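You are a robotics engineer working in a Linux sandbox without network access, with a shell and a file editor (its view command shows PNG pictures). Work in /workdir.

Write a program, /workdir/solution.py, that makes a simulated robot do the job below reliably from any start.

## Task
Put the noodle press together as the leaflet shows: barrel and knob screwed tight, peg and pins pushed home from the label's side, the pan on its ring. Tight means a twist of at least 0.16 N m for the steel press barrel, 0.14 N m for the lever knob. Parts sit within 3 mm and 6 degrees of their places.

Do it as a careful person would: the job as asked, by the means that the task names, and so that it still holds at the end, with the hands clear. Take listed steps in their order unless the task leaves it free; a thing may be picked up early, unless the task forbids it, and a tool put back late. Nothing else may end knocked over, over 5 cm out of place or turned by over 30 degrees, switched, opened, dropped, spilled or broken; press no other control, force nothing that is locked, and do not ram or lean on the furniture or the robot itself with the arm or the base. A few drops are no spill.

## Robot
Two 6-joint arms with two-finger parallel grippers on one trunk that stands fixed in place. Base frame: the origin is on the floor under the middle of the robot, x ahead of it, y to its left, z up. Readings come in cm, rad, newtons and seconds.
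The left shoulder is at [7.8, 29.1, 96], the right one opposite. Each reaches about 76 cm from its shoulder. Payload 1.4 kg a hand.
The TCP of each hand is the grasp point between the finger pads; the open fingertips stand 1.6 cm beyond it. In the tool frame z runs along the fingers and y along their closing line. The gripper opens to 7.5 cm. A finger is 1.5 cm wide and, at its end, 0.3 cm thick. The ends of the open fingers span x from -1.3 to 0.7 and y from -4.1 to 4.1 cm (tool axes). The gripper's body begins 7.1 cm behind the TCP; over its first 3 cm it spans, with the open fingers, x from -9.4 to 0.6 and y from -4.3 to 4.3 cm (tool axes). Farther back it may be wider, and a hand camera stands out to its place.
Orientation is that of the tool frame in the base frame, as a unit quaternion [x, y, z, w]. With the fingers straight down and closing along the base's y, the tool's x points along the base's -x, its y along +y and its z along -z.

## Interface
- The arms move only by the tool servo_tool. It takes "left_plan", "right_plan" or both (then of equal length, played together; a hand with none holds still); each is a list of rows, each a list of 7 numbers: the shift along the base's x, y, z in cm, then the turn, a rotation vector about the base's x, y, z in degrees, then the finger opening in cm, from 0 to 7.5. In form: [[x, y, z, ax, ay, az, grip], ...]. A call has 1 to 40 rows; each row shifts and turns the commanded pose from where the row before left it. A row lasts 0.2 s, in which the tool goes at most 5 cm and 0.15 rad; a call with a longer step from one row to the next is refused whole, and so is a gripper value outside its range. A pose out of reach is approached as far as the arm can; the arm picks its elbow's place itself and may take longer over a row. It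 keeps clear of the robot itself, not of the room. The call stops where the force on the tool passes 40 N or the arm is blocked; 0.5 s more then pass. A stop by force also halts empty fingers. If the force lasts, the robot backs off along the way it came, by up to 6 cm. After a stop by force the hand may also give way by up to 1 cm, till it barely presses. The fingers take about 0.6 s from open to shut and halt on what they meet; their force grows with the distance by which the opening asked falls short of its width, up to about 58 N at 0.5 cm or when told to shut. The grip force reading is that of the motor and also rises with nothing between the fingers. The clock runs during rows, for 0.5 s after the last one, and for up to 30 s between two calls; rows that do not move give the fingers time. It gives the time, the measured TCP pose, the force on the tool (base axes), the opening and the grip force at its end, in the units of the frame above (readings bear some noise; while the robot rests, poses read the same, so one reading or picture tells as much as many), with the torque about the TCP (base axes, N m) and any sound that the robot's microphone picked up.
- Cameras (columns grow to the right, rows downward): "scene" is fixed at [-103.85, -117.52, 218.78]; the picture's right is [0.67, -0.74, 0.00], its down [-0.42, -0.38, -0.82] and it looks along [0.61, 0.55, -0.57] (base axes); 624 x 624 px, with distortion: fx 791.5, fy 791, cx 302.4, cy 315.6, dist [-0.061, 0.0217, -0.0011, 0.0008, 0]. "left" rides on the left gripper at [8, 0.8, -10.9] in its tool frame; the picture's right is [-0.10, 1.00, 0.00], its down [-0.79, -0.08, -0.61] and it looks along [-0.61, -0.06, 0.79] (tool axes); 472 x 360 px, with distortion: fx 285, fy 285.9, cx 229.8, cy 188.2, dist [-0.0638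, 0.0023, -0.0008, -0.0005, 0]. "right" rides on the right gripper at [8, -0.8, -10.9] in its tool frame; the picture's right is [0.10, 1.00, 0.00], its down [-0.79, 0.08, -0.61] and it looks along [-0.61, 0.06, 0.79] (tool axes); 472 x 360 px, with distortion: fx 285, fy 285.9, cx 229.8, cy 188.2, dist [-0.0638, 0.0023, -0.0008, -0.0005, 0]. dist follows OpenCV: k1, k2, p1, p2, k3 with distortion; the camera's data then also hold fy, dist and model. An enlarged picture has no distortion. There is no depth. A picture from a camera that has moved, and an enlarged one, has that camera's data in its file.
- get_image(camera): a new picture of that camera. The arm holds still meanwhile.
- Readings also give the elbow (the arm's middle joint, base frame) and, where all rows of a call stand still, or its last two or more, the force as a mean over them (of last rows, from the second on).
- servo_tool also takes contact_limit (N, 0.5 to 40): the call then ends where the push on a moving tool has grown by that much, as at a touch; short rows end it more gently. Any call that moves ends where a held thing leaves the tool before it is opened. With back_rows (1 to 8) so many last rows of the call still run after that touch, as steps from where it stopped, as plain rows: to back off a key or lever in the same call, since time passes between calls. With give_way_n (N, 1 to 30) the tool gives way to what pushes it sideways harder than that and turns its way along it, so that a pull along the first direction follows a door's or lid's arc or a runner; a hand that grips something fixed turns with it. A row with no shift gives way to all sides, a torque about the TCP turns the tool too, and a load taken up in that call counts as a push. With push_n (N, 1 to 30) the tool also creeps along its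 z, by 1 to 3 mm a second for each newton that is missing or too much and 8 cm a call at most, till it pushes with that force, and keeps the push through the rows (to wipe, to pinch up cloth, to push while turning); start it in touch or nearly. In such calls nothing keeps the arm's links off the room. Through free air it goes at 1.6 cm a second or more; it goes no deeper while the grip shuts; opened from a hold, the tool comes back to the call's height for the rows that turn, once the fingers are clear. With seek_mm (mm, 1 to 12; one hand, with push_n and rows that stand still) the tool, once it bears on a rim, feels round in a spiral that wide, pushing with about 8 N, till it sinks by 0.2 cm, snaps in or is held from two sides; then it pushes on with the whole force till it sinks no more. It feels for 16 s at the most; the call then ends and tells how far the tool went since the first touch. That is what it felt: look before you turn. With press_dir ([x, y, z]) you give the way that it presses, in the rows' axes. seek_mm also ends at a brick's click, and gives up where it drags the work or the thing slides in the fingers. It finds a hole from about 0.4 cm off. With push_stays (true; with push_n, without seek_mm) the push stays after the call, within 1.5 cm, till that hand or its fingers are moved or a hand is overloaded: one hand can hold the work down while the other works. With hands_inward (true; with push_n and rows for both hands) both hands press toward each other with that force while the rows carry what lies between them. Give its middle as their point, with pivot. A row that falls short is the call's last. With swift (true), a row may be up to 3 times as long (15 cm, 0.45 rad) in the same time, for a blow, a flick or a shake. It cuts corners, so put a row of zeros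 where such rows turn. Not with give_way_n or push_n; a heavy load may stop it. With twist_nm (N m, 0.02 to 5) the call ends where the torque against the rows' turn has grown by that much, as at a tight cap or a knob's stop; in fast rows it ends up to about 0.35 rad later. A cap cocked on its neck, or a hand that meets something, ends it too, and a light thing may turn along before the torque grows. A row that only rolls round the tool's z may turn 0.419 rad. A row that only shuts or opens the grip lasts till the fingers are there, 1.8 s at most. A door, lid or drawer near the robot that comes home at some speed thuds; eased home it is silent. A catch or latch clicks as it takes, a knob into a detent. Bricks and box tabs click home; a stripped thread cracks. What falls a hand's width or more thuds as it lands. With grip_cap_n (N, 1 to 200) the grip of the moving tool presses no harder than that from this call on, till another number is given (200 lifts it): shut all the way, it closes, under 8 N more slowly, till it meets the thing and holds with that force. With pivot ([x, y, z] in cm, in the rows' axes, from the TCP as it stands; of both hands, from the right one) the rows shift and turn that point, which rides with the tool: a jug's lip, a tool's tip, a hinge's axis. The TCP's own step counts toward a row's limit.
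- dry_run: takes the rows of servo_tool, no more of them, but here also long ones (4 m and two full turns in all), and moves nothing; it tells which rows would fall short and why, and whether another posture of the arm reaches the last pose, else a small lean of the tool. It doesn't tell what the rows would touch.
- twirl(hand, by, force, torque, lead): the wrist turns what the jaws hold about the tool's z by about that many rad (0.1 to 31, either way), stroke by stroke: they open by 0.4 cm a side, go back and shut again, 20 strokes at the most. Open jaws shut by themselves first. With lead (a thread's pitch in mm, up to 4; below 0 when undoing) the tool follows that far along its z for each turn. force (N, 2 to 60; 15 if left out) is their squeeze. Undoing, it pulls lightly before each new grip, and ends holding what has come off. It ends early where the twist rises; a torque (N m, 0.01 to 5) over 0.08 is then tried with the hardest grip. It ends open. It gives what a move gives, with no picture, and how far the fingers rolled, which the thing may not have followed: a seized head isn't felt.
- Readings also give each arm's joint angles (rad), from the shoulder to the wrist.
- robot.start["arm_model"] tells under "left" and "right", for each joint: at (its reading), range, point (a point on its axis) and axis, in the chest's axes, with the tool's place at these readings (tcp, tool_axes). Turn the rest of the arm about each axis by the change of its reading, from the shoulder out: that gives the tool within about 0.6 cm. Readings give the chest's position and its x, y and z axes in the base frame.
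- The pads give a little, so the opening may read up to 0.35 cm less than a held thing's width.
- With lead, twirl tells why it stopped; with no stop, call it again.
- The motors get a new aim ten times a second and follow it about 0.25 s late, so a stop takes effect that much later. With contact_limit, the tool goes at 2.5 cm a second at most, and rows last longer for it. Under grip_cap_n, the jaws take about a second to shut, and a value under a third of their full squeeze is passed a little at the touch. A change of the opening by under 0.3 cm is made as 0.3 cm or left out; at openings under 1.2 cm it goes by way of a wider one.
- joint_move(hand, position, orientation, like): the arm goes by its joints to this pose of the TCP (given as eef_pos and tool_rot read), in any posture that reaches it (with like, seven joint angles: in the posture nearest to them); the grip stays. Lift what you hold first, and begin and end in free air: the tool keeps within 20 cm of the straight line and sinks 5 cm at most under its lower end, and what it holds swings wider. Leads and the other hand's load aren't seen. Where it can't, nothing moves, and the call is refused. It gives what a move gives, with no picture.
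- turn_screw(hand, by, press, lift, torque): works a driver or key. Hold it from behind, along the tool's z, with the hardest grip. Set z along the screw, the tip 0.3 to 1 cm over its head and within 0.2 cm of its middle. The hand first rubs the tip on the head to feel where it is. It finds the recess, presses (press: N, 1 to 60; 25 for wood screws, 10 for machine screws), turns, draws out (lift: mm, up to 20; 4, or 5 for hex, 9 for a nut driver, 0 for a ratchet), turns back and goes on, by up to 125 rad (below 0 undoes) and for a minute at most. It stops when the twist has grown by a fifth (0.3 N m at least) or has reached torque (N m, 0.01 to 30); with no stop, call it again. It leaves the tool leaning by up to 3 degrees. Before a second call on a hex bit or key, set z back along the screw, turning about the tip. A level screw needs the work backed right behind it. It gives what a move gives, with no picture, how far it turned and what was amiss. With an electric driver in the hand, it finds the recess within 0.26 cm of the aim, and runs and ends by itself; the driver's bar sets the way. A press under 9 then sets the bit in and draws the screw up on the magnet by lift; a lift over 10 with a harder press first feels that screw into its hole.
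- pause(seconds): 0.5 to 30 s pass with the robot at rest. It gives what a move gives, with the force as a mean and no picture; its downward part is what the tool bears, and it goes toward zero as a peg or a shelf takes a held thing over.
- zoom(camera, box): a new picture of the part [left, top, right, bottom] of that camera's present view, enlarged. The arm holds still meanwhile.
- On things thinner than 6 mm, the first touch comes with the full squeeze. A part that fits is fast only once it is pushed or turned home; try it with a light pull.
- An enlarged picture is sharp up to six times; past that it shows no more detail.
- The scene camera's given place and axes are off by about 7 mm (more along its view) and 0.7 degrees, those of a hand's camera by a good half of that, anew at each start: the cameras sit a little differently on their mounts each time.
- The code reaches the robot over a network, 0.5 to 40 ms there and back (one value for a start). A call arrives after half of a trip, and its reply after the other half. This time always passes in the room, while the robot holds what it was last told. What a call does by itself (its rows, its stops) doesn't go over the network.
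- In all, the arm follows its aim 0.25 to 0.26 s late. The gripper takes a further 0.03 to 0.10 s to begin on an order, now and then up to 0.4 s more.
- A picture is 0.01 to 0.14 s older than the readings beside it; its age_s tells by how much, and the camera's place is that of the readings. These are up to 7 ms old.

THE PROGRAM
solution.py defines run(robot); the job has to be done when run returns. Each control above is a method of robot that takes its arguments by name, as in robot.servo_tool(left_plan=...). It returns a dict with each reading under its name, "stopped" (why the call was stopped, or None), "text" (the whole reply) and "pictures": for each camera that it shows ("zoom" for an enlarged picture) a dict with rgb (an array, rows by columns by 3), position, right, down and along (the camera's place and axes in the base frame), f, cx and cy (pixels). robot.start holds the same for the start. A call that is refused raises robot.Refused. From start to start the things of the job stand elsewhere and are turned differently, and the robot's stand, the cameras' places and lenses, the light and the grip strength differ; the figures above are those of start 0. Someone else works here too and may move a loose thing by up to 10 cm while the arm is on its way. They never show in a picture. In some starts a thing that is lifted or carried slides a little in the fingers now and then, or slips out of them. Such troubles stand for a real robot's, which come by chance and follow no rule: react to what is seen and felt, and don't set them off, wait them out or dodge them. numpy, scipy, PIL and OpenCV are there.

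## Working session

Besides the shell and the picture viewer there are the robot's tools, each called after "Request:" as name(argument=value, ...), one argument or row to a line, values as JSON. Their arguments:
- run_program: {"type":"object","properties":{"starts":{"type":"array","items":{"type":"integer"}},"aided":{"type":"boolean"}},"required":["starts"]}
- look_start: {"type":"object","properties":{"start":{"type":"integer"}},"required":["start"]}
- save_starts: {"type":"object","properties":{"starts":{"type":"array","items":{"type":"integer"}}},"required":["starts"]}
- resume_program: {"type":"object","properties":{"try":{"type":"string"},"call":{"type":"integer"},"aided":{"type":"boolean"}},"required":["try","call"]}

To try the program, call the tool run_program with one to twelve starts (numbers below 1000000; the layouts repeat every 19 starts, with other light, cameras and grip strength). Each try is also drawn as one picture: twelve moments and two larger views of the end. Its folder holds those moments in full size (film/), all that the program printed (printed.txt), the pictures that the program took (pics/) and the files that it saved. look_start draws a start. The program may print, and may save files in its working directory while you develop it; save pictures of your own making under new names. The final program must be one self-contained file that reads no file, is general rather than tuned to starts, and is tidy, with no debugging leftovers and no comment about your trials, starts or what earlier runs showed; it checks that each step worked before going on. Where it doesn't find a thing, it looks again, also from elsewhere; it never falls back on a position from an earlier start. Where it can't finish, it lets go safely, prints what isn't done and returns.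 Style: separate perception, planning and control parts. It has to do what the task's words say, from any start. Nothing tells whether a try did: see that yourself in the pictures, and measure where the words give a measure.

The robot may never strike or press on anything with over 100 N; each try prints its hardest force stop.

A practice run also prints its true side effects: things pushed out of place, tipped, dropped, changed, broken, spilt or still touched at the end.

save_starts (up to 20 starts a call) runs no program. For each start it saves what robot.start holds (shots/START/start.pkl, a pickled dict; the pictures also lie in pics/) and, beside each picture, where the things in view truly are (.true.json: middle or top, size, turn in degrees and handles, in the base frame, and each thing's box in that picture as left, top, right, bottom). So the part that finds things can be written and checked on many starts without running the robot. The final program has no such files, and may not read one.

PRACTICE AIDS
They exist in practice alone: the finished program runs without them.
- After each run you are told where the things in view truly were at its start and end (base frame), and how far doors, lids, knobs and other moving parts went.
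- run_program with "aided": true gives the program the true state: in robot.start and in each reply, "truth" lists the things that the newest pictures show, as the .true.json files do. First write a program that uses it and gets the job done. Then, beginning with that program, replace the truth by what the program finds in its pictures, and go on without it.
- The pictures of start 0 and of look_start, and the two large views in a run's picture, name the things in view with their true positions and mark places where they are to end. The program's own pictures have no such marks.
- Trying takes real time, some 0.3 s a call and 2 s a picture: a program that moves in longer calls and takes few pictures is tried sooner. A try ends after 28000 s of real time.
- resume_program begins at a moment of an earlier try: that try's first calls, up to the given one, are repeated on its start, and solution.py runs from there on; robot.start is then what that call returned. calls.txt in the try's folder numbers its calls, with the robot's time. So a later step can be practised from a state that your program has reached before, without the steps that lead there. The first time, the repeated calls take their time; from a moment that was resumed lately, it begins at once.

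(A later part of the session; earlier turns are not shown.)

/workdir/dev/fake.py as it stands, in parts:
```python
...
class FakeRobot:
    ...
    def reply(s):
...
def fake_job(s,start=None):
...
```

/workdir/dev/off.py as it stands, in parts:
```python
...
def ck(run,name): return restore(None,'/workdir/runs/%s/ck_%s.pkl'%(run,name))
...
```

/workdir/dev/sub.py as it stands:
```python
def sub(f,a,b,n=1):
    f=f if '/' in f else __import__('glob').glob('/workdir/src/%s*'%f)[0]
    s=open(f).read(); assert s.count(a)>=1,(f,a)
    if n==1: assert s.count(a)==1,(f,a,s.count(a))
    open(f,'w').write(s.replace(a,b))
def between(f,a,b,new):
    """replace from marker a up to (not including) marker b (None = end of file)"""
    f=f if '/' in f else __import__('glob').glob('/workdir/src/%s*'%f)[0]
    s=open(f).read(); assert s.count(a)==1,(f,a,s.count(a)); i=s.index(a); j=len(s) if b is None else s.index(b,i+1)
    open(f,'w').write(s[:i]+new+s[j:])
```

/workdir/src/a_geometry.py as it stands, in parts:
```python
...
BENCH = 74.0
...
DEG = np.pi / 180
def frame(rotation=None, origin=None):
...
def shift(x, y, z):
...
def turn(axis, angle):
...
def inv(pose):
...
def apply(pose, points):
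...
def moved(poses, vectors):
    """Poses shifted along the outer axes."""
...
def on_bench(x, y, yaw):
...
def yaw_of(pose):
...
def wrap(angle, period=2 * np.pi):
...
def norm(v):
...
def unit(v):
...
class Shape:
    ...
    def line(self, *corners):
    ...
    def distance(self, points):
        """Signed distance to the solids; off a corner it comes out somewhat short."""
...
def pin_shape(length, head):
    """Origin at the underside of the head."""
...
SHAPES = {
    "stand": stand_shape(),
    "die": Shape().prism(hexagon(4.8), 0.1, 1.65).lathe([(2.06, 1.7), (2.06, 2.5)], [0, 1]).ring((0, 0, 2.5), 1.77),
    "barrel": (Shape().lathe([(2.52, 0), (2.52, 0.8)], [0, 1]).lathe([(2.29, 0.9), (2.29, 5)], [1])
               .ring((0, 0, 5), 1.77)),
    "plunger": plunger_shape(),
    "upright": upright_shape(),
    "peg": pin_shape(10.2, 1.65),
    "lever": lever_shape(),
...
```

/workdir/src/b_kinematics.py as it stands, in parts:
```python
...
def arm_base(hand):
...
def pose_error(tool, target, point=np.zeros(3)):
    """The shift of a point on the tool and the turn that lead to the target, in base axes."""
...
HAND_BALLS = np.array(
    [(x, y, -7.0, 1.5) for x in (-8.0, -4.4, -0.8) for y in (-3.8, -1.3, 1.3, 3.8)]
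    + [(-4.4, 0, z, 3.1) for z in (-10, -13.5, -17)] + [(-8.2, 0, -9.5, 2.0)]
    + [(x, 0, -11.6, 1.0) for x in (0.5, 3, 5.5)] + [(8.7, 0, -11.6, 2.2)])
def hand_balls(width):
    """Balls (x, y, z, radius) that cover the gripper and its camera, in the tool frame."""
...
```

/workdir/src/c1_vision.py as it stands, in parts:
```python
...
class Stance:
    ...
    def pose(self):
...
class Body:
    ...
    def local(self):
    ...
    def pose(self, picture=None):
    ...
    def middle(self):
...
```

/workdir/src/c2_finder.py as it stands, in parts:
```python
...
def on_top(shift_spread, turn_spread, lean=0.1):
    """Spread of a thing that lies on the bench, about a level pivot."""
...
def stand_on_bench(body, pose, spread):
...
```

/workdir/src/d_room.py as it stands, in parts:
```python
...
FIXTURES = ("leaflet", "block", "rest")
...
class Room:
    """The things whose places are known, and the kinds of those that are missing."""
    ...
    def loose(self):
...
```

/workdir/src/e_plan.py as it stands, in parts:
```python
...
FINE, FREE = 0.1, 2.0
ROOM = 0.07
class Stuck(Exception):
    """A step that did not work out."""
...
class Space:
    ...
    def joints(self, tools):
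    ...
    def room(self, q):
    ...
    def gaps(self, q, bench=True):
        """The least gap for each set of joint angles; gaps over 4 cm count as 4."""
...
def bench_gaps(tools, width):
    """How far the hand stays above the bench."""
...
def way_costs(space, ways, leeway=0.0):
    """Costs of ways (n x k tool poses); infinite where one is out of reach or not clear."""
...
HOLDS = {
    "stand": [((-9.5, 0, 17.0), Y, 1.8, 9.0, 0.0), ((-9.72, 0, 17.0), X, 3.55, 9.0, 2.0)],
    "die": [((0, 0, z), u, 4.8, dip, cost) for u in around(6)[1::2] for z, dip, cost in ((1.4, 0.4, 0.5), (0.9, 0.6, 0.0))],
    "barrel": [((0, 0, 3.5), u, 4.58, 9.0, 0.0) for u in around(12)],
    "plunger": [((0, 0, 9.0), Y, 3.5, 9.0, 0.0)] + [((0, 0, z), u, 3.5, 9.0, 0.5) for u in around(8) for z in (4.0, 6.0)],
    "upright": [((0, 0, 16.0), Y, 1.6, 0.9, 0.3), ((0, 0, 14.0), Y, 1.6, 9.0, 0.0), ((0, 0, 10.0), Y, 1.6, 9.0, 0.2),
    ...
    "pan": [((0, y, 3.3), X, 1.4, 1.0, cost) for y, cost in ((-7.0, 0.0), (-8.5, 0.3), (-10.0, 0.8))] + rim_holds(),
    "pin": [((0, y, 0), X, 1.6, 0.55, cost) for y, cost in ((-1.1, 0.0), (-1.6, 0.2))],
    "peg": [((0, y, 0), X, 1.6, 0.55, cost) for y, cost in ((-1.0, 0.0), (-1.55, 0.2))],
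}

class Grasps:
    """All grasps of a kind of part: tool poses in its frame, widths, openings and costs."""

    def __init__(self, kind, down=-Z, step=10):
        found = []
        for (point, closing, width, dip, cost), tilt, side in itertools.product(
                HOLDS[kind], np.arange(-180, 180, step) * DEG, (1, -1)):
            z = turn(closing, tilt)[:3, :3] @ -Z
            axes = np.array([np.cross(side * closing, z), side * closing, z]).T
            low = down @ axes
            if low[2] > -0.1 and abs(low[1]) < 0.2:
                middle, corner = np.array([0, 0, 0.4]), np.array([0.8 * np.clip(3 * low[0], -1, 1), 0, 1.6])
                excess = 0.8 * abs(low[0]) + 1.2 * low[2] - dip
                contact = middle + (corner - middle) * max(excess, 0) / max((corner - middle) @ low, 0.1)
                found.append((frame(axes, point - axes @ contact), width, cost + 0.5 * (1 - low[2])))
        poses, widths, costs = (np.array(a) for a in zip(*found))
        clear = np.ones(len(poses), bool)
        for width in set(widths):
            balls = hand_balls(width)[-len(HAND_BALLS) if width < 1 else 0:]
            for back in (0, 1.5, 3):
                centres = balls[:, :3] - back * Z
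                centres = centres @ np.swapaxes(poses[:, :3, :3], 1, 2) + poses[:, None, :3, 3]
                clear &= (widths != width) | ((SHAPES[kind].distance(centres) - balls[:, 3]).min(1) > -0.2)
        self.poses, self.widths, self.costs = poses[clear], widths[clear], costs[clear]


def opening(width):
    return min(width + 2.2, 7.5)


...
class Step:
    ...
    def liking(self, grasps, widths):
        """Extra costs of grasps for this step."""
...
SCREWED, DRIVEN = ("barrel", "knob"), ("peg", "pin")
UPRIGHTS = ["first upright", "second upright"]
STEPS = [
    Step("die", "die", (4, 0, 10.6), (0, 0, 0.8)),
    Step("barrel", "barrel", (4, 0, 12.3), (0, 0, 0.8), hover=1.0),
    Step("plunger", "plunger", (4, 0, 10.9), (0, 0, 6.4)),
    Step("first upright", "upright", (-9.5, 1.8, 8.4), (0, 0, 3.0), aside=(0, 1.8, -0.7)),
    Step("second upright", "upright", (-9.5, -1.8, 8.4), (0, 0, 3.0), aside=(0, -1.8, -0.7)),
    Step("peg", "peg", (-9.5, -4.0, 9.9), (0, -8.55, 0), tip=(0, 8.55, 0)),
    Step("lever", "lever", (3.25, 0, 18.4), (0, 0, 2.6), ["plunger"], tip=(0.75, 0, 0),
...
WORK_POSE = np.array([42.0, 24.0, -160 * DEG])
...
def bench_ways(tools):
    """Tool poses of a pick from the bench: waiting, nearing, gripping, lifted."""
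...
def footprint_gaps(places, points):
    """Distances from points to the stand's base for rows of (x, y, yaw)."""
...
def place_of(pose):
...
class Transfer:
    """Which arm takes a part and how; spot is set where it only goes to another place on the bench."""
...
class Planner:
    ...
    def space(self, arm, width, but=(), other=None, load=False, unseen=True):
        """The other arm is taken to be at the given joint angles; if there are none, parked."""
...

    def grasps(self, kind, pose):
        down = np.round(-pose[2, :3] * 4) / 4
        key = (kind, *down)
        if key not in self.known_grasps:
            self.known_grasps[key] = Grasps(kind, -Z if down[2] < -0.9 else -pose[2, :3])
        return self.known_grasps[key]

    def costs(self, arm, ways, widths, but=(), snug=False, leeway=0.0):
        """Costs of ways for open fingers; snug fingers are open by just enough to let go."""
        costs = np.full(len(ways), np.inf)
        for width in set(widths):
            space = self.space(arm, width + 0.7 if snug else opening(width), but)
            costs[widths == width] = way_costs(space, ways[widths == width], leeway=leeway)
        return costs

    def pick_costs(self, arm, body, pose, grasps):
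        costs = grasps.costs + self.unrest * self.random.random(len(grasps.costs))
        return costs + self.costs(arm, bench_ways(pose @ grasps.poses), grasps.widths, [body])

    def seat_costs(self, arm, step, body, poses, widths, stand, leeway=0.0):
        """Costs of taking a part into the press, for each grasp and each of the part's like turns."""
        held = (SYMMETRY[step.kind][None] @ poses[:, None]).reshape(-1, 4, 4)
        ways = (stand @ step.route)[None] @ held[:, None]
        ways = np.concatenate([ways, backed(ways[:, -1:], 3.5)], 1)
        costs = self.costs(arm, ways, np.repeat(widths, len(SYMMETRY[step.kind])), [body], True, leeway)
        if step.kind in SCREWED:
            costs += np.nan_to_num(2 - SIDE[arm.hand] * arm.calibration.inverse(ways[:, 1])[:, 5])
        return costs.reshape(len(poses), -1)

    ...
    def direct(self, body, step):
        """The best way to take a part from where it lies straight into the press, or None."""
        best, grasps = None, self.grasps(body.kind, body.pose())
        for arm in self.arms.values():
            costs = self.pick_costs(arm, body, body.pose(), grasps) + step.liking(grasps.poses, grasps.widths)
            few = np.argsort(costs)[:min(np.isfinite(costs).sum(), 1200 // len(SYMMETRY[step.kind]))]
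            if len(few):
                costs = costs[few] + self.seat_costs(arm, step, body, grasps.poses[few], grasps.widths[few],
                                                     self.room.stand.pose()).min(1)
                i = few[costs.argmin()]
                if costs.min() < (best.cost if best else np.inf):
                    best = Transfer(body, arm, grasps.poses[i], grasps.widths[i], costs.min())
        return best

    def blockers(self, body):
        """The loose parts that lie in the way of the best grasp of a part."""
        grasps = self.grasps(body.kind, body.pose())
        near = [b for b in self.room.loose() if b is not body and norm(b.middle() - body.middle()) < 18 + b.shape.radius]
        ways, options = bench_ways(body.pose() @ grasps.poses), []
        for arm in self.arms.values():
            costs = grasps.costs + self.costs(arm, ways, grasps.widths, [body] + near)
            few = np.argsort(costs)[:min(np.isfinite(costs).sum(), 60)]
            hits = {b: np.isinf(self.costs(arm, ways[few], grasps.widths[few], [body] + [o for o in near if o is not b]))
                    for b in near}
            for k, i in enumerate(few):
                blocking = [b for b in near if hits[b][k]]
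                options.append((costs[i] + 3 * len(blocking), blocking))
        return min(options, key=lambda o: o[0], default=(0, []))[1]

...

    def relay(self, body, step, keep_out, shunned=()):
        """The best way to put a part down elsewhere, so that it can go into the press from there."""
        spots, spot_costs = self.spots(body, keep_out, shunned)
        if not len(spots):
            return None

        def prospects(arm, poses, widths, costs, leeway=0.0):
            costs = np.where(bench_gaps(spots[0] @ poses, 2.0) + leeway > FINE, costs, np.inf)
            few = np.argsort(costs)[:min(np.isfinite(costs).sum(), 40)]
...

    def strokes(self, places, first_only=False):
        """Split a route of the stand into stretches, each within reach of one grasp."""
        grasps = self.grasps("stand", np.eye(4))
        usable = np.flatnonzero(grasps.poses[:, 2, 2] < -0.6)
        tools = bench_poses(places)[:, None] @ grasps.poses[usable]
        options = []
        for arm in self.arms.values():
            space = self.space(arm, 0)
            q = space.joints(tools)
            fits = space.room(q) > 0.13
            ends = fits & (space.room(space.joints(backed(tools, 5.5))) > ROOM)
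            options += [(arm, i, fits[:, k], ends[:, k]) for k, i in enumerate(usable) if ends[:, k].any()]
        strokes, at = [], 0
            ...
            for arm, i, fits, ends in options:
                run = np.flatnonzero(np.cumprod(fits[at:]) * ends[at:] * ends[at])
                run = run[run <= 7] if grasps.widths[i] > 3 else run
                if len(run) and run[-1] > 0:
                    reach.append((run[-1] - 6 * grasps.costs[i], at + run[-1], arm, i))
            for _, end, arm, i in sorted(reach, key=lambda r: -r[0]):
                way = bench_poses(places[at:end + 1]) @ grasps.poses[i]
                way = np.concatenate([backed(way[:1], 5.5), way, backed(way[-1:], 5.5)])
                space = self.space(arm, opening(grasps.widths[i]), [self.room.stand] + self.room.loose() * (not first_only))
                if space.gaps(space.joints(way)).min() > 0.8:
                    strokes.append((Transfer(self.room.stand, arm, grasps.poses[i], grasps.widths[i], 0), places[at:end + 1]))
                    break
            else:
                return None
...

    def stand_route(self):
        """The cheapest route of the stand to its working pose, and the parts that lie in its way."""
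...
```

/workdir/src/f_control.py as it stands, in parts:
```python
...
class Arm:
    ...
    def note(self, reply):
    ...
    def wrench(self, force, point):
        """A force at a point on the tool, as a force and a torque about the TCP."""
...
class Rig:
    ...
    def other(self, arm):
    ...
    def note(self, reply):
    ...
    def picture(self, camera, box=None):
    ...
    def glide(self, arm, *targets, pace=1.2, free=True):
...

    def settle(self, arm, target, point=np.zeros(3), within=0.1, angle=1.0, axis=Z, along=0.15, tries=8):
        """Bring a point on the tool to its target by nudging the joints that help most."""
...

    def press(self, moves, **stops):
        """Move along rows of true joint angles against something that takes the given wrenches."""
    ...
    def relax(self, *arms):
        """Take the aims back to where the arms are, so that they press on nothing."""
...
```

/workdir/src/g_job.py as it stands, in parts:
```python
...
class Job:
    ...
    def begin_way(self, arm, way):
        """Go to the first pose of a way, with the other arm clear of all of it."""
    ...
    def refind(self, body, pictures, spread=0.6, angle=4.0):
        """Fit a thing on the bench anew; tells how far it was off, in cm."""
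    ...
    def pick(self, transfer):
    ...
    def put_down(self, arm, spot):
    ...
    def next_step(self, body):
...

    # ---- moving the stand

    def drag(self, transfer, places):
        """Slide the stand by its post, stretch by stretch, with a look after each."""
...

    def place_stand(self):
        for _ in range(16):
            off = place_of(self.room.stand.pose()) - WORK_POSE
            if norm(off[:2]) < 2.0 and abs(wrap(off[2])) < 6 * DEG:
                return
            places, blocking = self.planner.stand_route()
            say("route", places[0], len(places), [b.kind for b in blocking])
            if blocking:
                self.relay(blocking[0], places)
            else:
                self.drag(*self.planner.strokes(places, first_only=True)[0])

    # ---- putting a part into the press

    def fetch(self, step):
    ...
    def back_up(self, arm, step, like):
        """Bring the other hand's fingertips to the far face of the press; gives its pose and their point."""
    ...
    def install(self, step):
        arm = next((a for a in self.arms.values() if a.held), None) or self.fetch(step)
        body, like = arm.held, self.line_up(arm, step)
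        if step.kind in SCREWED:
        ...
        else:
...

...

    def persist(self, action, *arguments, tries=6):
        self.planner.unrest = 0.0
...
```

View /tmp/v.jpg

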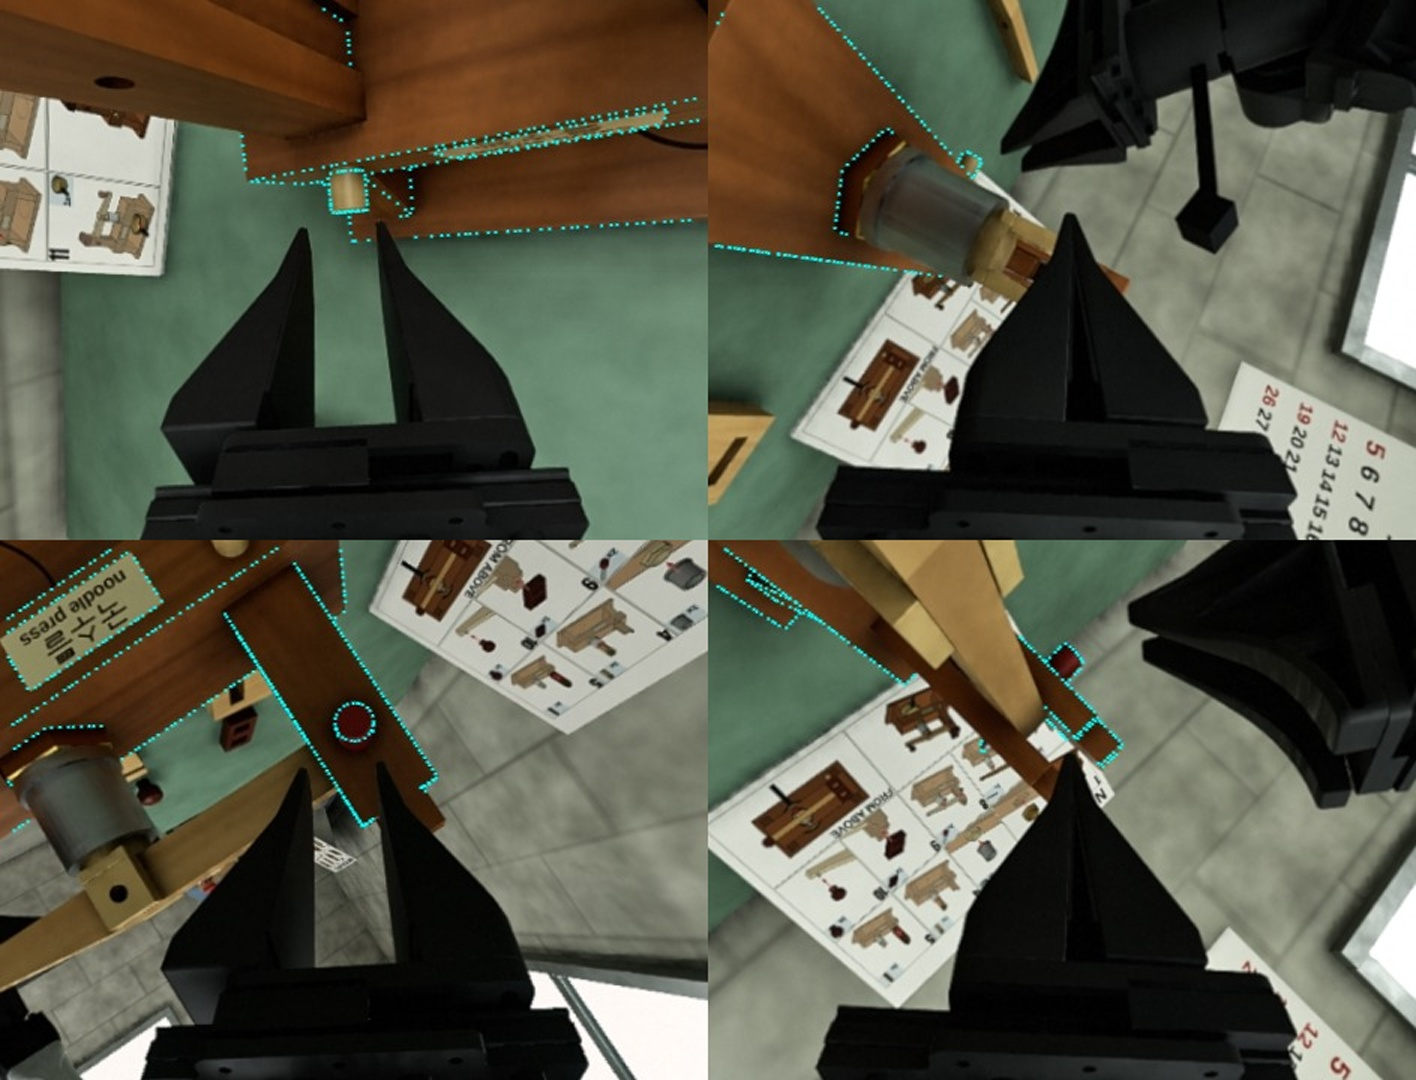

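```bash
cd /workdir && python3 - <<'E'
exec(open('/workdir/dev/sub.py').read())
sub('a_geo','pin_shape(10.2, 1.65)','pin_shape(10.2, 1.8)')
sub('e_plan','(0, -8.55, 0), tip=(0, 8.55, 0)','(0, -8.4, 0), tip=(0, 8.4, 0)')
sub('e_plan','((-1.0, 0.0), (-1.55, 0.2))','((-1.1, 0.0), (-1.6, 0.2))')
E
cat > /tmp/p4.py <<'E'
exec(open('/workdir/dev/off.py').read())
job=ck('025_start3','pivot_pin'); P=job.planner
b=[b for b in job.room.loose() if b.kind=='pin'][0]; r=[b for b in job.room.bodies if b.kind=='rest'][0]
print(inv(r.pose())@b.pose(), r.pose())
g=P.grasps('pin',b.pose())
for arm in job.arms.values():
    sp=P.space(arm,opening(1.6),[b]); ways=bench_ways(b.pose()@g.poses); q=sp.joints(ways); room=sp.room(q).min(1)
    for i in np.flatnonzero((room>ROOM)&(bench_gaps(ways,3.8).min(1)>0))[:14]: print(arm.hand,g.poses[i][:3,2],g.poses[i][:3,3],round(room[i],2),sp.gaps(q[i],False))
E
python3 /tmp/p4.py
```

```text
[[-1.   -0.01 -0.   -0.01]
 [ 0.01 -1.   -0.    2.34]
 [-0.   -0.    1.    1.56]
 [ 0.    0.    0.    1.  ]] [[-0.01 -1.   -0.   39.64]
 [ 1.   -0.01  0.    0.26]
 [-0.   -0.    1.   73.99]
 [ 0.    0.    0.    1.  ]]
left [ 0.   -0.17 -0.98] [ 0.   -1.15  1.16] 0.22 [ 3.44  1.29 -0.4   2.33]
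left [ 0.  0. -1.] [ 0.   -1.1   1.05] 0.5 [ 4.    1.31 -0.6   2.31]
left [ 0.    0.17 -0.98] [ 0.   -1.05  1.16] 0.72 [ 4.    1.41 -0.25  2.35]
left [ 0.    0.34 -0.94] [ 0.   -1.03  1.23] 0.93 [ 2.65  1.43 -0.37  2.38]
left [ 0.    0.5  -0.87] [ 0.   -1.24  1.24] 0.9 [ 0.38  1.52 -0.33  2.4 ]
left [ 0.    0.64 -0.77] [ 0.   -1.45  1.19] 0.73 [-1.41  0.52 -0.25  2.13]
left [ 0.    0.77 -0.64] [ 0.   -1.65  1.09] 0.56 [-2.64 -0.34 -0.1   1.58]
left [ 0.   -0.17 -0.98] [ 0.   -1.65  1.16] 0.24 [ 3.83  1.29 -0.21  2.33]
left [ 0.  0. -1.] [ 0.   -1.6   1.05] 0.51 [ 4.    1.31 -0.1   2.31]
left [ 0.    0.17 -0.98] [ 0.   -1.55  1.16] 0.73 [ 4.    1.47 -0.25  2.35]
left [ 0.    0.34 -0.94] [ 0.   -1.53  1.23] 0.93 [2.15 1.64 0.08 2.38]
left [ 0.    0.5  -0.87] [ 0.   -1.74  1.24] 0.89 [-0.12  1.38  0.17  2.4 ]
left [ 0.    0.64 -0.77] [ 0.   -1.95  1.19] 0.73 [-1.91  0.02  0.25  1.63]
left [ 0.    0.77 -0.64] [ 0.   -2.15  1.09] 0.56 [-3.14 -0.84  0.35  1.08]
right [ 0.   -0.17 -0.98] [ 0.   -1.15  1.16] 0.23 [ 3.75  1.29 -0.4   2.33]
right [ 0.  0. -1.] [ 0.   -1.1   1.05] 0.5 [ 4.    1.31 -0.6   2.31]
right [ 0.    0.17 -0.98] [ 0.   -1.05  1.16] 0.72 [ 4.    1.41 -0.25  2.35]
right [ 0.    0.34 -0.94] [ 0.   -1.03  1.23] 0.93 [ 2.65  1.43 -0.37  2.38]
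right [ 0.    0.5  -0.87] [ 0.   -1.24  1.24] 0.86 [ 0.38  1.52 -0.33  2.4 ]
right [ 0.    0.64 -0.77] [ 0.   -1.45  1.19] 0.7 [-1.41  0.52 -0.25  2.13]
right [ 0.    0.77 -0.64] [ 0.   -1.65  1.09] 0.52 [-2.64 -0.34 -0.1   1.58]
right [ 0.   -0.17 -0.98] [ 0.   -1.65  1.16] 0.25 [ 4.    1.29 -0.21  2.33]
right [ 0.  0. -1.] [ 0.   -1.6   1.05] 0.51 [ 4.    1.31 -0.1   2.31]
right [ 0.    0.17 -0.98] [ 0.   -1.55  1.16] 0.73 [ 4.    1.47 -0.25  2.35]
right [ 0.    0.34 -0.94] [ 0.   -1.53  1.23] 0.93 [2.15 1.64 0.08 2.38]
right [ 0.    0.5  -0.87] [ 0.   -1.74  1.24] 0.86 [-0.12  1.38  0.17  2.4 ]
right [ 0.    0.64 -0.77] [ 0.   -1.95  1.19] 0.69 [-1.91  0.02  0.25  1.63]
right [ 0.    0.77 -0.64] [ 0.   -2.15  1.09] 0.52 [-3.14 -0.84  0.35  1.08]
```

```bash
cd /workdir && cat > /tmp/p5.py <<'E'
exec(open('/workdir/dev/off.py').read()); exec(open('/workdir/dev/fake.py').read())
for s in range(19):
    robot,job=fake_job(s); P=job.planner; out=[]
    st=job.room.stand; p0=st.pose()
    for b in job.room.loose():
        g=P.grasps(b.kind,b.pose()); r=[]
        for mode in 'alone','start','work':
            stand_on_bench(st,on_bench(*WORK_POSE) if mode=='work' else p0,on_top(1,1))
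            but=job.room.bodies if mode=='alone' else job.room.loose()
            r.append(sum(np.isfinite(P.costs(a,bench_ways(b.pose()@g.poses),g.widths,but)).sum() for a in job.arms.values()))
        under=footprint_gaps(WORK_POSE[None],apply(b.pose(),b.shape.skin)).min()<2.5
        if min(r[:2])<2 or (r[2]<2 and not under): out.append('%s(%.0f,%.0f,%.0f)%s'%(b.kind,*b.middle()[:2],yaw_of(b.pose())/DEG,[int(v) for v in r]))
    print(s,*out)
E
python3 /tmp/p5.py
```

```text
0
1 head(68,1,-164)[0, 0, 0]
2 head(61,-27,-173)[0, 0, 0] pin(33,-17,-72)[9, 0, 0]
3 plunger(68,20,118)[9, 0, 6]
4 peg(36,-16,-96)[11, 0, 0]
5 head(75,-16,-87)[1, 1, 1]
6 head(75,-10,-159)[0, 0, 0]
7 head(73,-8,-122)[0, 0, 0] pan(71,60,163)[1, 1, 1]
8 head(70,-6,-94)[1, 1, 1] pan(64,70,15)[0, 0, 0]
9 upright(69,23,-12)[15, 3, 0]
10 head(64,-16,-133)[5, 0, 0]
11 pin(20,-13,-176)[0, 0, 0]
12 head(64,-24,-14)[0, 0, 0]
13 lever(60,30,88)[0, 0, 0]
14 head(61,12,9)[7, 1, 1]
15
16
17 head(68,-24,-154)[0, 0, 0]
18 head(73,-10,-104)[0, 0, 0]
```

```bash
cd /workdir
cat > /tmp/p5.py <<'E'
exec(open('/workdir/dev/off.py').read()); exec(open('/workdir/dev/fake.py').read())
G={}
for s in range(19):
    robot,job=fake_job(s); P=job.planner; out=[]
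    st=job.room.stand; p0=st.pose()
    for b in job.room.loose():
        if b.kind not in G: G[b.kind]=Grasps(b.kind,-Z,2.5)
        g=G[b.kind]; r=[]
        for mode in 'alone','start','work':
            stand_on_bench(st,on_bench(*WORK_POSE) if mode=='work' else p0,on_top(1,1))
            but=job.room.bodies if mode=='alone' else job.room.loose()
            r.append(sum(np.isfinite(P.costs(a,bench_ways(b.pose()@g.poses),g.widths,but,leeway=0.35)).sum() for a in job.arms.values()))
        under=footprint_gaps(WORK_POSE[None],apply(b.pose(),b.shape.skin)).min()<2.5
        if min(r[:2])<3 or (r[2]<3 and not under): out.append('%s(%.0f,%.0f,%.0f)%s'%(b.kind,*b.middle()[:2],yaw_of(b.pose())/DEG,[int(v) for v in r]))
    print(s,*out)
E
python3 /tmp/p5.py
```

```text
0
1 head(68,1,-164)[0, 0, 0]
2 head(61,-27,-173)[0, 0, 0]
3 plunger(68,20,118)[43, 0, 29]
4
5 head(75,-16,-87)[2, 2, 2]
6 head(75,-10,-159)[0, 0, 0]
7 head(73,-8,-122)[0, 0, 0]
8 pan(64,70,15)[2, 2, 2]
9 upright(69,23,-12)[62, 14, 0]
10
11 pin(20,-13,-176)[0, 0, 0]
12 head(64,-24,-14)[0, 0, 0]
13 lever(60,30,88)[0, 0, 0]
14
15
16
17 head(68,-24,-154)[0, 0, 0]
18 head(73,-10,-104)[0, 0, 0]
```

```bash
cd /workdir && cat > /tmp/ed3.py <<'E'
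exec(open('/workdir/dev/sub.py').read())
between('e_plan','class Grasps:','def opening(','''class Grasps:
    """All grasps of a kind of part: tool poses in its frame, widths and costs.

    Bold grasps are more finely spaced, and on narrow holds the hand may lean sideways."""

    def __init__(self, kind, down, bold):
        found = []
        for (point, closing, width, dip, cost), tilt, side in itertools.product(
                HOLDS[kind], np.arange(-180, 180, 10 / 3 if bold else 10) * DEG, (1, -1)):
            z = turn(closing, tilt)[:3, :3] @ -Z
            axes = np.array([np.cross(side * closing, z), side * closing, z]).T
            low = down @ axes
            if low[2] > -0.1 and abs(low[1]) < 0.2:
                middle, corner = np.array([0, 0, 0.4]), np.array([0.8 * np.clip(3 * low[0], -1, 1), 0, 1.6])
                excess = 0.8 * abs(low[0]) + 1.2 * low[2] - dip
                contact = middle + (corner - middle) * max(excess, 0) / max((corner - middle) @ low, 0.1)
                pose = frame(axes, -axes @ contact)
                balls = hand_balls(width)[-len(HAND_BALLS) if width < 1 else 0:]
                centres = apply(shift(*point) @ pose, balls[:, :3] - np.reshape((0, 1.5, 3), (3, 1, 1)) * Z)
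                if (SHAPES[kind].distance(centres) - balls[:, 3]).min() > -0.2:
                    for lean in (0, -10, 10, -20, 20)[:1 + 2 * bold * ((1 < width < 2) + (kind in DRIVEN))]:
                        leaning = shift(*point) @ turn(unit(np.cross(closing, down)), lean * DEG) @ pose
                        found.append((leaning, width, cost + 0.5 * (1 - low[2]) + 0.1 * abs(lean)))
        self.poses, self.widths, self.costs = (np.array(a) for a in zip(*found))


''')
between('e_plan','    def grasps(self','    def costs(','''    def grasps(self, kind, pose, bold=False):
        down = np.round(-pose[2, :3] * 4) / 4
        key = (kind, bold, *down)
        if key not in self.known_grasps:
            self.known_grasps[key] = Grasps(kind, -Z if down[2] < -0.9 else -pose[2, :3], bold)
        return self.known_grasps[key]

''')
between('e_plan','    def pick_costs(','    def seat_costs(','''    def pick_costs(self, arm, body, grasps, leeway=0.0):
        costs = grasps.costs + self.unrest * self.random.random(len(grasps.costs))
        return costs + self.costs(arm, bench_ways(body.pose() @ grasps.poses), grasps.widths, [body], leeway=leeway)

''')
sub('e_plan','self.pick_costs(arm, body, body.pose(), grasps)','self.pick_costs(arm, body, grasps)')
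sub('e_plan','''        grasps = self.grasps(body.kind, body.pose())
        near = [''','''        grasps = self.grasps(body.kind, body.pose(), bold=True)
        near = [''')
between('e_plan','    def relay(self','    def strokes(','''    def relay(self, body, step, keep_out, shunned=(), leeway=0.0):
        """The best way to put a part down elsewhere, so that it can go into the press from there."""
        spots, spot_costs = self.spots(body, keep_out, shunned)
        if not len(spots):
            return None

        def prospects(arm, poses, widths, costs, leeway):
            costs = np.where(bench_gaps(spots[0] @ poses, 2.0) + leeway > FINE, costs, np.inf)
            few = np.argsort(costs)[:min(np.isfinite(costs).sum(), 40)]
            space = self.space(arm, 0)
            room = space.room(space.joints(bench_ways(spots[:, None] @ poses[few])[..., (0, 2, 3), :, :])).min(-1)
            rough = np.where(room > ROOM, costs[few] + 0.15 / np.clip(room, ROOM, 0.4), np.inf)
            return arm, poses[few], widths[few], costs[few], leeway, rough

        def checked(planner, arms, spot):
            options = [(np.inf, None, None, None)]
            for arm, poses, widths, costs, leeway, rough in arms:
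                top = np.argsort(rough[spot])[:min(np.isfinite(rough[spot]).sum(), 8)]
                found = planner.costs(arm, bench_ways(spots[spot] @ poses[top]), widths[top], [body], leeway=leeway)
                options += [(cost, arm, poses[i], widths[i]) for cost, i in zip(costs[top] + found, top)]
            return min(options, key=lambda o: o[0])

        arms = self.arms.values()
        if isinstance(body.carrier, Arm):
            puts = [prospects(body.carrier, inv(body.local())[None], np.array([body.carrier.held_width]), np.zeros(1), 0.6)]
        else:
            now = self.grasps(body.kind, body.pose(), leeway > 0)
            puts = [prospects(a, now.poses, now.widths, self.pick_costs(a, body, now, leeway), leeway) for a in arms]
        later, future = self.grasps(body.kind, np.eye(4)), self.future(step, self.room.loose())
        takes = [prospects(a, later.poses, later.widths, self.work_costs(a, step), 0.0) for a in arms]
        put, take = (np.min([p[-1].min(1, initial=np.inf) for p in side], 0) for side in (puts, takes))
        idle = 30 + norm(spots[:, :2, 3] - (38, 10)) / 4
        rough, best = spot_costs + put + np.minimum(take, idle), None
        for spot in np.argsort(rough)[:min(np.isfinite(rough).sum(), 60)]:
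            if best and best.cost < rough[spot] + 0.4:
                break
            cost, arm, grasp, width = checked(self, puts, spot)
            cost += spot_costs[spot] + min(checked(future, takes, spot)[0], idle[spot])
            if cost < (best.cost if best else np.inf):
                best = Transfer(body, arm, grasp, width, cost, spots[spot])
        return best

    def slide(self, body):
        """An arm, its tool's poses and its point of touch to draw a low part nearer by pressing on its top."""
        pose = body.pose()
        column = apply(pose, PRESS_POINTS.get(body.kind, body.shape.middle)) + np.outer(np.arange(-3, 6, 0.05), Z)
        top = column[body.shape.distance(apply(inv(pose), column)) < 0][-1]
        if top[2] > BENCH + 4.3 or body.kind in SCREWED + DRIVEN:
            return None
        skin = apply(pose, body.shape.skin)[:, :2]
        others = [apply(b.pose(), b.shape.skin)[:, :2] for b in self.room.bodies if b is not body]
        taken, options = cKDTree(np.vstack(others)), []
        for arm in self.arms.values():
            bearing, space = np.arctan2(*(top - arm_base(arm.hand))[1::-1]), self.space(arm, 0, [body])
            touch = np.array([-0.75, 0, 1.6])
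            tools = np.array([shift(*top) @ turn(Z, bearing + yaw * DEG) @ turn(Y, (180 - tilt) * DEG) @ shift(*-touch)
                              for yaw in range(-30, 31, 10) for tilt in range(10, 52, 4)]) @ np.eye(4)
            tools = tools @ shift(*touch) @ turn(Z, np.pi) @ shift(*-touch)
            for aside, length in itertools.product(range(-60, 61, 20), (4, 7, 10, 13)):
                pull = -length * turn(Z, bearing + aside * DEG)[:3, 0]
                gap = taken.query(skin + np.linspace(0.2, 1, 8)[:, None, None] * pull[:2])[0].min()
                ways = np.stack([moved(tools, d) for d in (3 * Z, 0 * Z, pull / 2, pull, pull + 3 * Z)], 1)
                costs = way_costs(space, ways, 0.2) + 3 / (min(gap, 3) + 0.2) - 0.3 * length * np.cos(aside * DEG)
                options.append((costs.min(), arm, ways[costs.argmin()], touch))
        best = min(options, key=lambda o: o[0])
        return best[1:] if np.isfinite(best[0]) else None

    def work_pose(self):
        """Where the stand will be for the steps to come."""
        return self.room.stand.pose() if self.stand_is_placed() else on_bench(*WORK_POSE)

    def stand_is_placed(self):
        off, slack = place_of(self.room.stand.pose()) - WORK_POSE, 2 if self.room.seated else 1
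        return UPRIGHTS[0] in self.room.seated or norm(off[:2]) < 2 * slack and abs(wrap(off[2])) < 6 * DEG * slack

    def future(self, step, parts=()):
        """A planner for the time of a step: the press as it will then stand, the fixtures and some loose parts."""
        room, stand = Room(), self.work_pose()
        earlier = [(s.kind, stand @ s.seat) for s in STEPS[:STEPS.index(step)]]
        room.obstacles = self.room.obstacles + [(SHAPES[kind], pose, 0.0) for kind, pose in [("stand", stand)] + earlier]
        room.bodies, room.missing = [b for b in self.room.bodies if b.kind in FIXTURES or b in parts], []
        return Planner(room, self.arms)

    def work_costs(self, arm, step):
        """What each grasp will cost at the press."""
        grasps = self.grasps(step.kind, np.eye(4))
        costs = grasps.costs + step.liking(grasps.poses, grasps.widths)
        few = np.flatnonzero(np.isfinite(costs))
        costs[few] += self.future(step).seat_costs(arm, step, None, grasps.poses[few], grasps.widths[few],
                                                   self.work_pose()).min(1)
        return costs

    def shadowed(self):
        """The parts that can be taken now but will be out of reach behind the press."""
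        found = []
        for body in self.room.loose():
            future = self.future([s for s in STEPS if s.kind == body.kind][-1])
            grasps = self.grasps(body.kind, body.pose())
            now, later = (sum(np.isfinite(p.pick_costs(arm, body, grasps)).sum() for arm in self.arms.values())
                          for p in (self, future))
            found += [body] * bool(now and later < min(now, 2))
        return found

''')
sub('e_plan','''            tools = np.array([shift(*top) @ turn(Z, bearing + yaw * DEG) @ turn(Y, (180 - tilt) * DEG) @ shift(*-touch)
                              for yaw in range(-30, 31, 10) for tilt in range(10, 52, 4)]) @ np.eye(4)
            tools = tools @ shift(*touch) @ turn(Z, np.pi) @ shift(*-touch)
''','''            tools = np.array([shift(*top) @ turn(Z, bearing + yaw * DEG) @ turn(Y, (180 - tilt) * DEG) @ shift(*-touch)
                              for yaw in range(-30, 31, 10) for tilt in range(10, 52, 4)])
''')
sub('e_plan','''

class Grasps:''','''PRESS_POINTS = {"lever": (10.0, 0, 1), "pan": (0, -6.5, 3.3), "die": (1.9, 0, 1)}


class Grasps:''')
sub('e_plan','''                space = self.space(arm, opening(grasps.widths[i]), [self.room.stand] + self.room.loose() * (not first_only))
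                if space.gaps(space.joints(way)).min() > 0.8:''','''                press = [self.room.stand, *self.room.seated.values()]
                space = self.space(arm, opening(grasps.widths[i]), press + self.room.loose() * (not first_only))
                if space.gaps(space.joints(way)).min() > 0.8:''')
sub('e_plan','''        usable = np.flatnonzero(grasps.poses[:, 2, 2] < -0.6)
''','''        balls = hand_balls(6.0)
        usable = [i for i, grasp in enumerate(grasps.poses) if grasp[2, 2] < -0.6 and all(
            (b.shape.distance(apply(inv(b.local()) @ grasp, balls[:, :3])) > balls[:, 3] + 1).all()
            for b in self.room.seated.values())]
''')
between('g_job','    def relay(self','    # ---- moving the stand','''    def pull_nearer(self, body, arm, way, touch):
        arm.grip = 0.0
        self.begin_way(arm, way)
        before = body.middle()
        if self.refind(body, [self.rig.picture(arm.hand)]) > 1.5:
            raise Stuck("the %s has moved" % body.kind)
        way = moved(way, body.middle() - before)
        pull = (way[3] - way[1])[:3, 3]
        self.rig.glide(arm, moved(way[1], 0.6 * Z), pace=0.8)
        self.rig.settle(arm, moved(way[1], 0.6 * Z), touch, within=0.25, angle=3.0, along=0.3, tries=3)
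        for tool, force in ((way[1], -3.5 * Z), (way[3], -3.5 * Z + 1.5 * unit(pull))):
            self.rig.press({arm: (self.rig.line(arm, [moved(tool, -0.2 * Z)], 0.6), arm.wrench(force, touch))})
            say("pull", body.kind, arm.hand, pose_error(tool, arm.tool(), touch)[:3], arm.force)
        stand_on_bench(body, moved(body.pose(), pull), on_top(1.0, 10))
        self.rig.relax(arm)
        self.rig.glide(arm, moved(arm.tool(), 4 * Z))
        self.refind(body, [self.rig.picture(arm.hand)], 1.0, 10)

    def relay(self, body, keep_out, waiting=()):
        """Put a part elsewhere on the bench; failing that, move one that hems it in, or pull it nearer."""
        for leeway in (0.0, 0.35, 0.7):
            transfer = self.planner.relay(body, self.next_step(body), keep_out, waiting, leeway)
            if transfer:
                say("relay", body.kind, transfer.arm.hand, place_of(transfer.spot), transfer.cost, leeway)
                self.pick(transfer)
                return self.put_down(transfer.arm, transfer.spot)
            if leeway == 0.35:
                blockers = [b for b in self.planner.blockers(body) if b not in waiting]
                if blockers:
                    return self.relay(blockers[0], keep_out, (*waiting, body))
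                slide = self.planner.slide(body)
                if slide:
                    return self.pull_nearer(body, *slide)
        raise Stuck("no way to take the " + body.kind)

''')
between('g_job','    def place_stand(self','    # ---- putting a part into','''    def place_stand(self):
        for _ in range(20):
            if self.planner.stand_is_placed():
                return
            places, blocking = self.planner.stand_route()
            blocking = blocking or self.planner.shadowed()
            say("route", places[0], len(places), [b.kind for b in blocking])
            if blocking:
                self.relay(blocking[0], places)
            else:
                self.drag(*self.planner.strokes(places, first_only=True)[0])

''')
sub('g_job','''        arm = next((a for a in self.arms.values() if a.held), None) or self.fetch(step)
''','''        arm = next((a for a in self.arms.values() if a.held), None) or self.place_stand() or self.fetch(step)
''')
sub('g_job','tries=6):','tries=8):')
E
python3 /tmp/ed3.py && cat > /tmp/f2.py <<'E'
import sys,time
exec(open('/workdir/dev/off.py').read()); exec(open('/workdir/dev/fake.py').read())
LOG=[]
def say(*w):
    if w[0] in('relay','pull','fetch','TROUBLE','line up'): LOG.append(w)
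def fit_held(p,b,bs): return .9
Room.check=lambda s,p:None
def checkpoint(*a): pass
Job.screw=lambda s,arm,step,like:s.rig.glide(arm,s.way(step,arm.held,like)[-1])
def _in(s,arm,step,like,firm=0):
    if step.kind in DRIVEN: s.back_up(arm,step,like)
    s.rig.glide(arm,s.way(step,arm.held,like)[-1])
    if step.kind in DRIVEN: o=s.rig.other(arm); s.rig.glide(o,moved(o.tool(),4*s.room.stand.pose()[:3,:3]@step.inward))
    return 0.0
Job.push_in=Job.drive=_in
class Pic:
    def __init__(s): pass
for s in map(int,sys.argv[1:]):
    robot,job=fake_job(s); LOG.clear(); t0=time.time(); rng=np.random.default_rng(s)
    for a in job.arms.values(): a.calibration.offsets.value=rng.normal(size=6)*1.5*DEG
    job.rig.note(robot.reply())
    try:
        for step in STEPS: job.persist(job.install,step,tries=3)
        res='OK'
    except Exception as e: res='FAIL %s %r'%(step.name,e)+('' if isinstance(e,Stuck) else traceback.format_exc())
    print(s,res,'%.0fs'%(time.time()-t0),'calls',robot.calls,'sim %.0f'%robot.time,' '.join('%s%s%s'%(w[1][:4],'!' if w[-1] else '','?' if w[-2]>25 else '') if w[0]=='relay' else 'PULL-'+w[1] if w[0]=='pull' else '[%s]'%w[1] if w[0]=='TROUBLE' else '|' if w[0]=='fetch' else '' for w in LOG).replace('  ',' '),flush=True)
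E
(OMP_NUM_THREADS=1 python3 /tmp/f2.py 0 1 2 3 4 5 6 7 8 9 > /tmp/f2a.txt 2>&1 &) ; OMP_NUM_THREADS=1 timeout 560 python3 /tmp/f2.py 10 11 12 13 14 15 16 17 18 > /tmp/f2b.txt 2>&1; sleep 15; cat /tmp/f2a.txt /tmp/f2b.txt | cut -c1-330; cp /tmp/f2.py dev/fakejob.py
```

```text
0 OK 18s calls 373 sim 780 plun upri leve peg | | | | upri | peg | | pin | pin | head | knob | pan | 
1 OK 18s calls 345 sim 770 leve | | plun | | upri | peg | | | | PULL-head PULL-head PULL-head PULL-head head! | knob | pan | 
2 FAIL head block Stuck('no grasp of the head reaches the press') 21s calls 452 sim 871 die leve pan | | | | upri | | | pin! | pin | PULL-head PULL-head head? head? head? head? [no grasp of the head reaches the press] head? head? head? head? head? [no grasp of the head reaches the press] head? head? head? head? head? [no grasp o
3 OK 29s calls 505 sim 945 die upri leve | | | | | peg | | pin | pin | head | knob | pan | 
4 FAIL knob Stuck('no way to take the knob') 32s calls 491 sim 927 die | barr | | upri | upri | peg! | | | pin | head | [no way to take the knob] [no way to take the knob] [no way to take the knob]
5 OK 15s calls 302 sim 664 leve [out of the left arm's reach] | | | | | | | pin | pin | head | knob | | 
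6 FAIL head block Stuck('no way to take the head') 15s calls 252 sim 563 die leve pin | | | | | peg | | | pin | [no way to take the head] [no way to take the head] [no way to take the head]
7 FAIL die ValueError('need at least one array to concatenate')Traceback (most recent call last):
  File "/tmp/f2.py", line 23, in <module>
    for step in STEPS: job.persist(job.install,step,tries=3)
                       ~~~~~~~~~~~^^^^^^^^^^^^^^^^^^^^^^^^^^
  File "/workdir/src/g_job.py", line 558, in persist
    return action(*arguments)
  File "/workdir/src/g_job.py", line 530, in install
    arm = next((a for a in self.arms.values() if a.held), None) or self.place_stand() or self.fetch(step)
                                                                   ~~~~~~~~~~~~~~~~^^
  File "/workdir/src/g_job.py", line 292, in place_stand
    places, blocking = self.planner.stand_route()
                       ~~~~~~~~~~~~~~~~~~~~~~~~^^
  File "/workdir/src/e_plan.py", line 640, in stand_route
    fixed = np.vstack([apply(b.pose(), b.shape.skin)[:, :2] for b in self.room.bodies if b.kind in FIXTURES])
    return _nx.concatenate(arrs, 0, dtype=dtype, casting=casting)
           ~~~~~~~~~~~~~~~^^^^^^^^^^^^^^^^^^^^^^^^^^^^^^^^^^^^^^^
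ValueError: need at least one array to concatenate
 0s calls 0 sim 0 
8 FAIL die ValueError('need at least one array to concatenate')Traceback (most recent call last):
  File "/tmp/f2.py", line 23, in <module>
    for step in STEPS: job.persist(job.install,step,tries=3)
                       ~~~~~~~~~~~^^^^^^^^^^^^^^^^^^^^^^^^^^
  File "/workdir/src/g_job.py", line 558, in persist
    return action(*arguments)
  File "/workdir/src/g_job.py", line 530, in install
    arm = next((a for a in self.arms.values() if a.held), None) or self.place_stand() or self.fetch(step)
                                                                   ~~~~~~~~~~~~~~~~^^
  File "/workdir/src/g_job.py", line 292, in place_stand
    places, blocking = self.planner.stand_route()
                       ~~~~~~~~~~~~~~~~~~~~~~~~^^
  File "/workdir/src/e_plan.py", line 640, in stand_route
    fixed = np.vstack([apply(b.pose(), b.shape.skin)[:, :2] for b in self.room.bodies if b.kind in FIXTURES])
    return _nx.concatenate(arrs, 0, dtype=dtype, casting=casting)
           ~~~~~~~~~~~~~~~^^^^^^^^^^^^^^^^^^^^^^^^^^^^^^^^^^^^^^^
ValueError: need at least one array to concatenate
 0s calls 0 sim 0 
9 OK 44s calls 847 sim 1406 knob upri | barr | | | | peg | leve | pin | | head | | | 
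10 FAIL head block Stuck('no grasp of the head reaches the press') 15s calls 417 sim 775 leve barr | | | | upri | | | | pin | head!? head? head? head? head? [no grasp of the head reaches the press] head? head? head? head? head? [no grasp of the head reaches the press] head? head? head? head? head? [no grasp of the head reaches t
11 OK 26s calls 511 sim 963 die leve | barr | | | upri | peg | | pin | pin! | head | knob | pan | 
12 OK 61s calls 903 sim 1492 plun leve peg pan | | | | | | | pin | pin | PULL-head PULL-head head | | | 
13 OK 13s calls 300 sim 669 leve! peg | | plun | | | peg | | | pin | head | | pan | 
14 FAIL knob Stuck('no grasp of the knob reaches the press') 22s calls 524 sim 1009 upri upri leve? peg? head!? head | | plun | | | peg | leve | | pin | | knob? knob? knob? knob? knob? [no grasp of the knob reaches the press] knob? knob? knob? knob? knob? [no grasp of the knob reaches the press] knob? knob? knob? knob? knob? [no
15 OK 36s calls 537 sim 991 die | | | | | | leve | | pin | head | knob | pan | 
16 FAIL knob Stuck('no way to take the knob') 16s calls 263 sim 586 leve pin | | | | | | | | pin | head | [no way to take the knob] [no way to take the knob] [no way to take the knob]
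17 OK 18s calls 348 sim 757 die leve | | | | upri | peg | | pin | pin | PULL-head PULL-head head | knob | pan | 
18 FAIL head block Stuck('no way to take the head') 15s calls 253 sim 548 leve | | | | | peg | | pin | pin | [no way to take the head] [no way to take the head] [no way to take the head]
```

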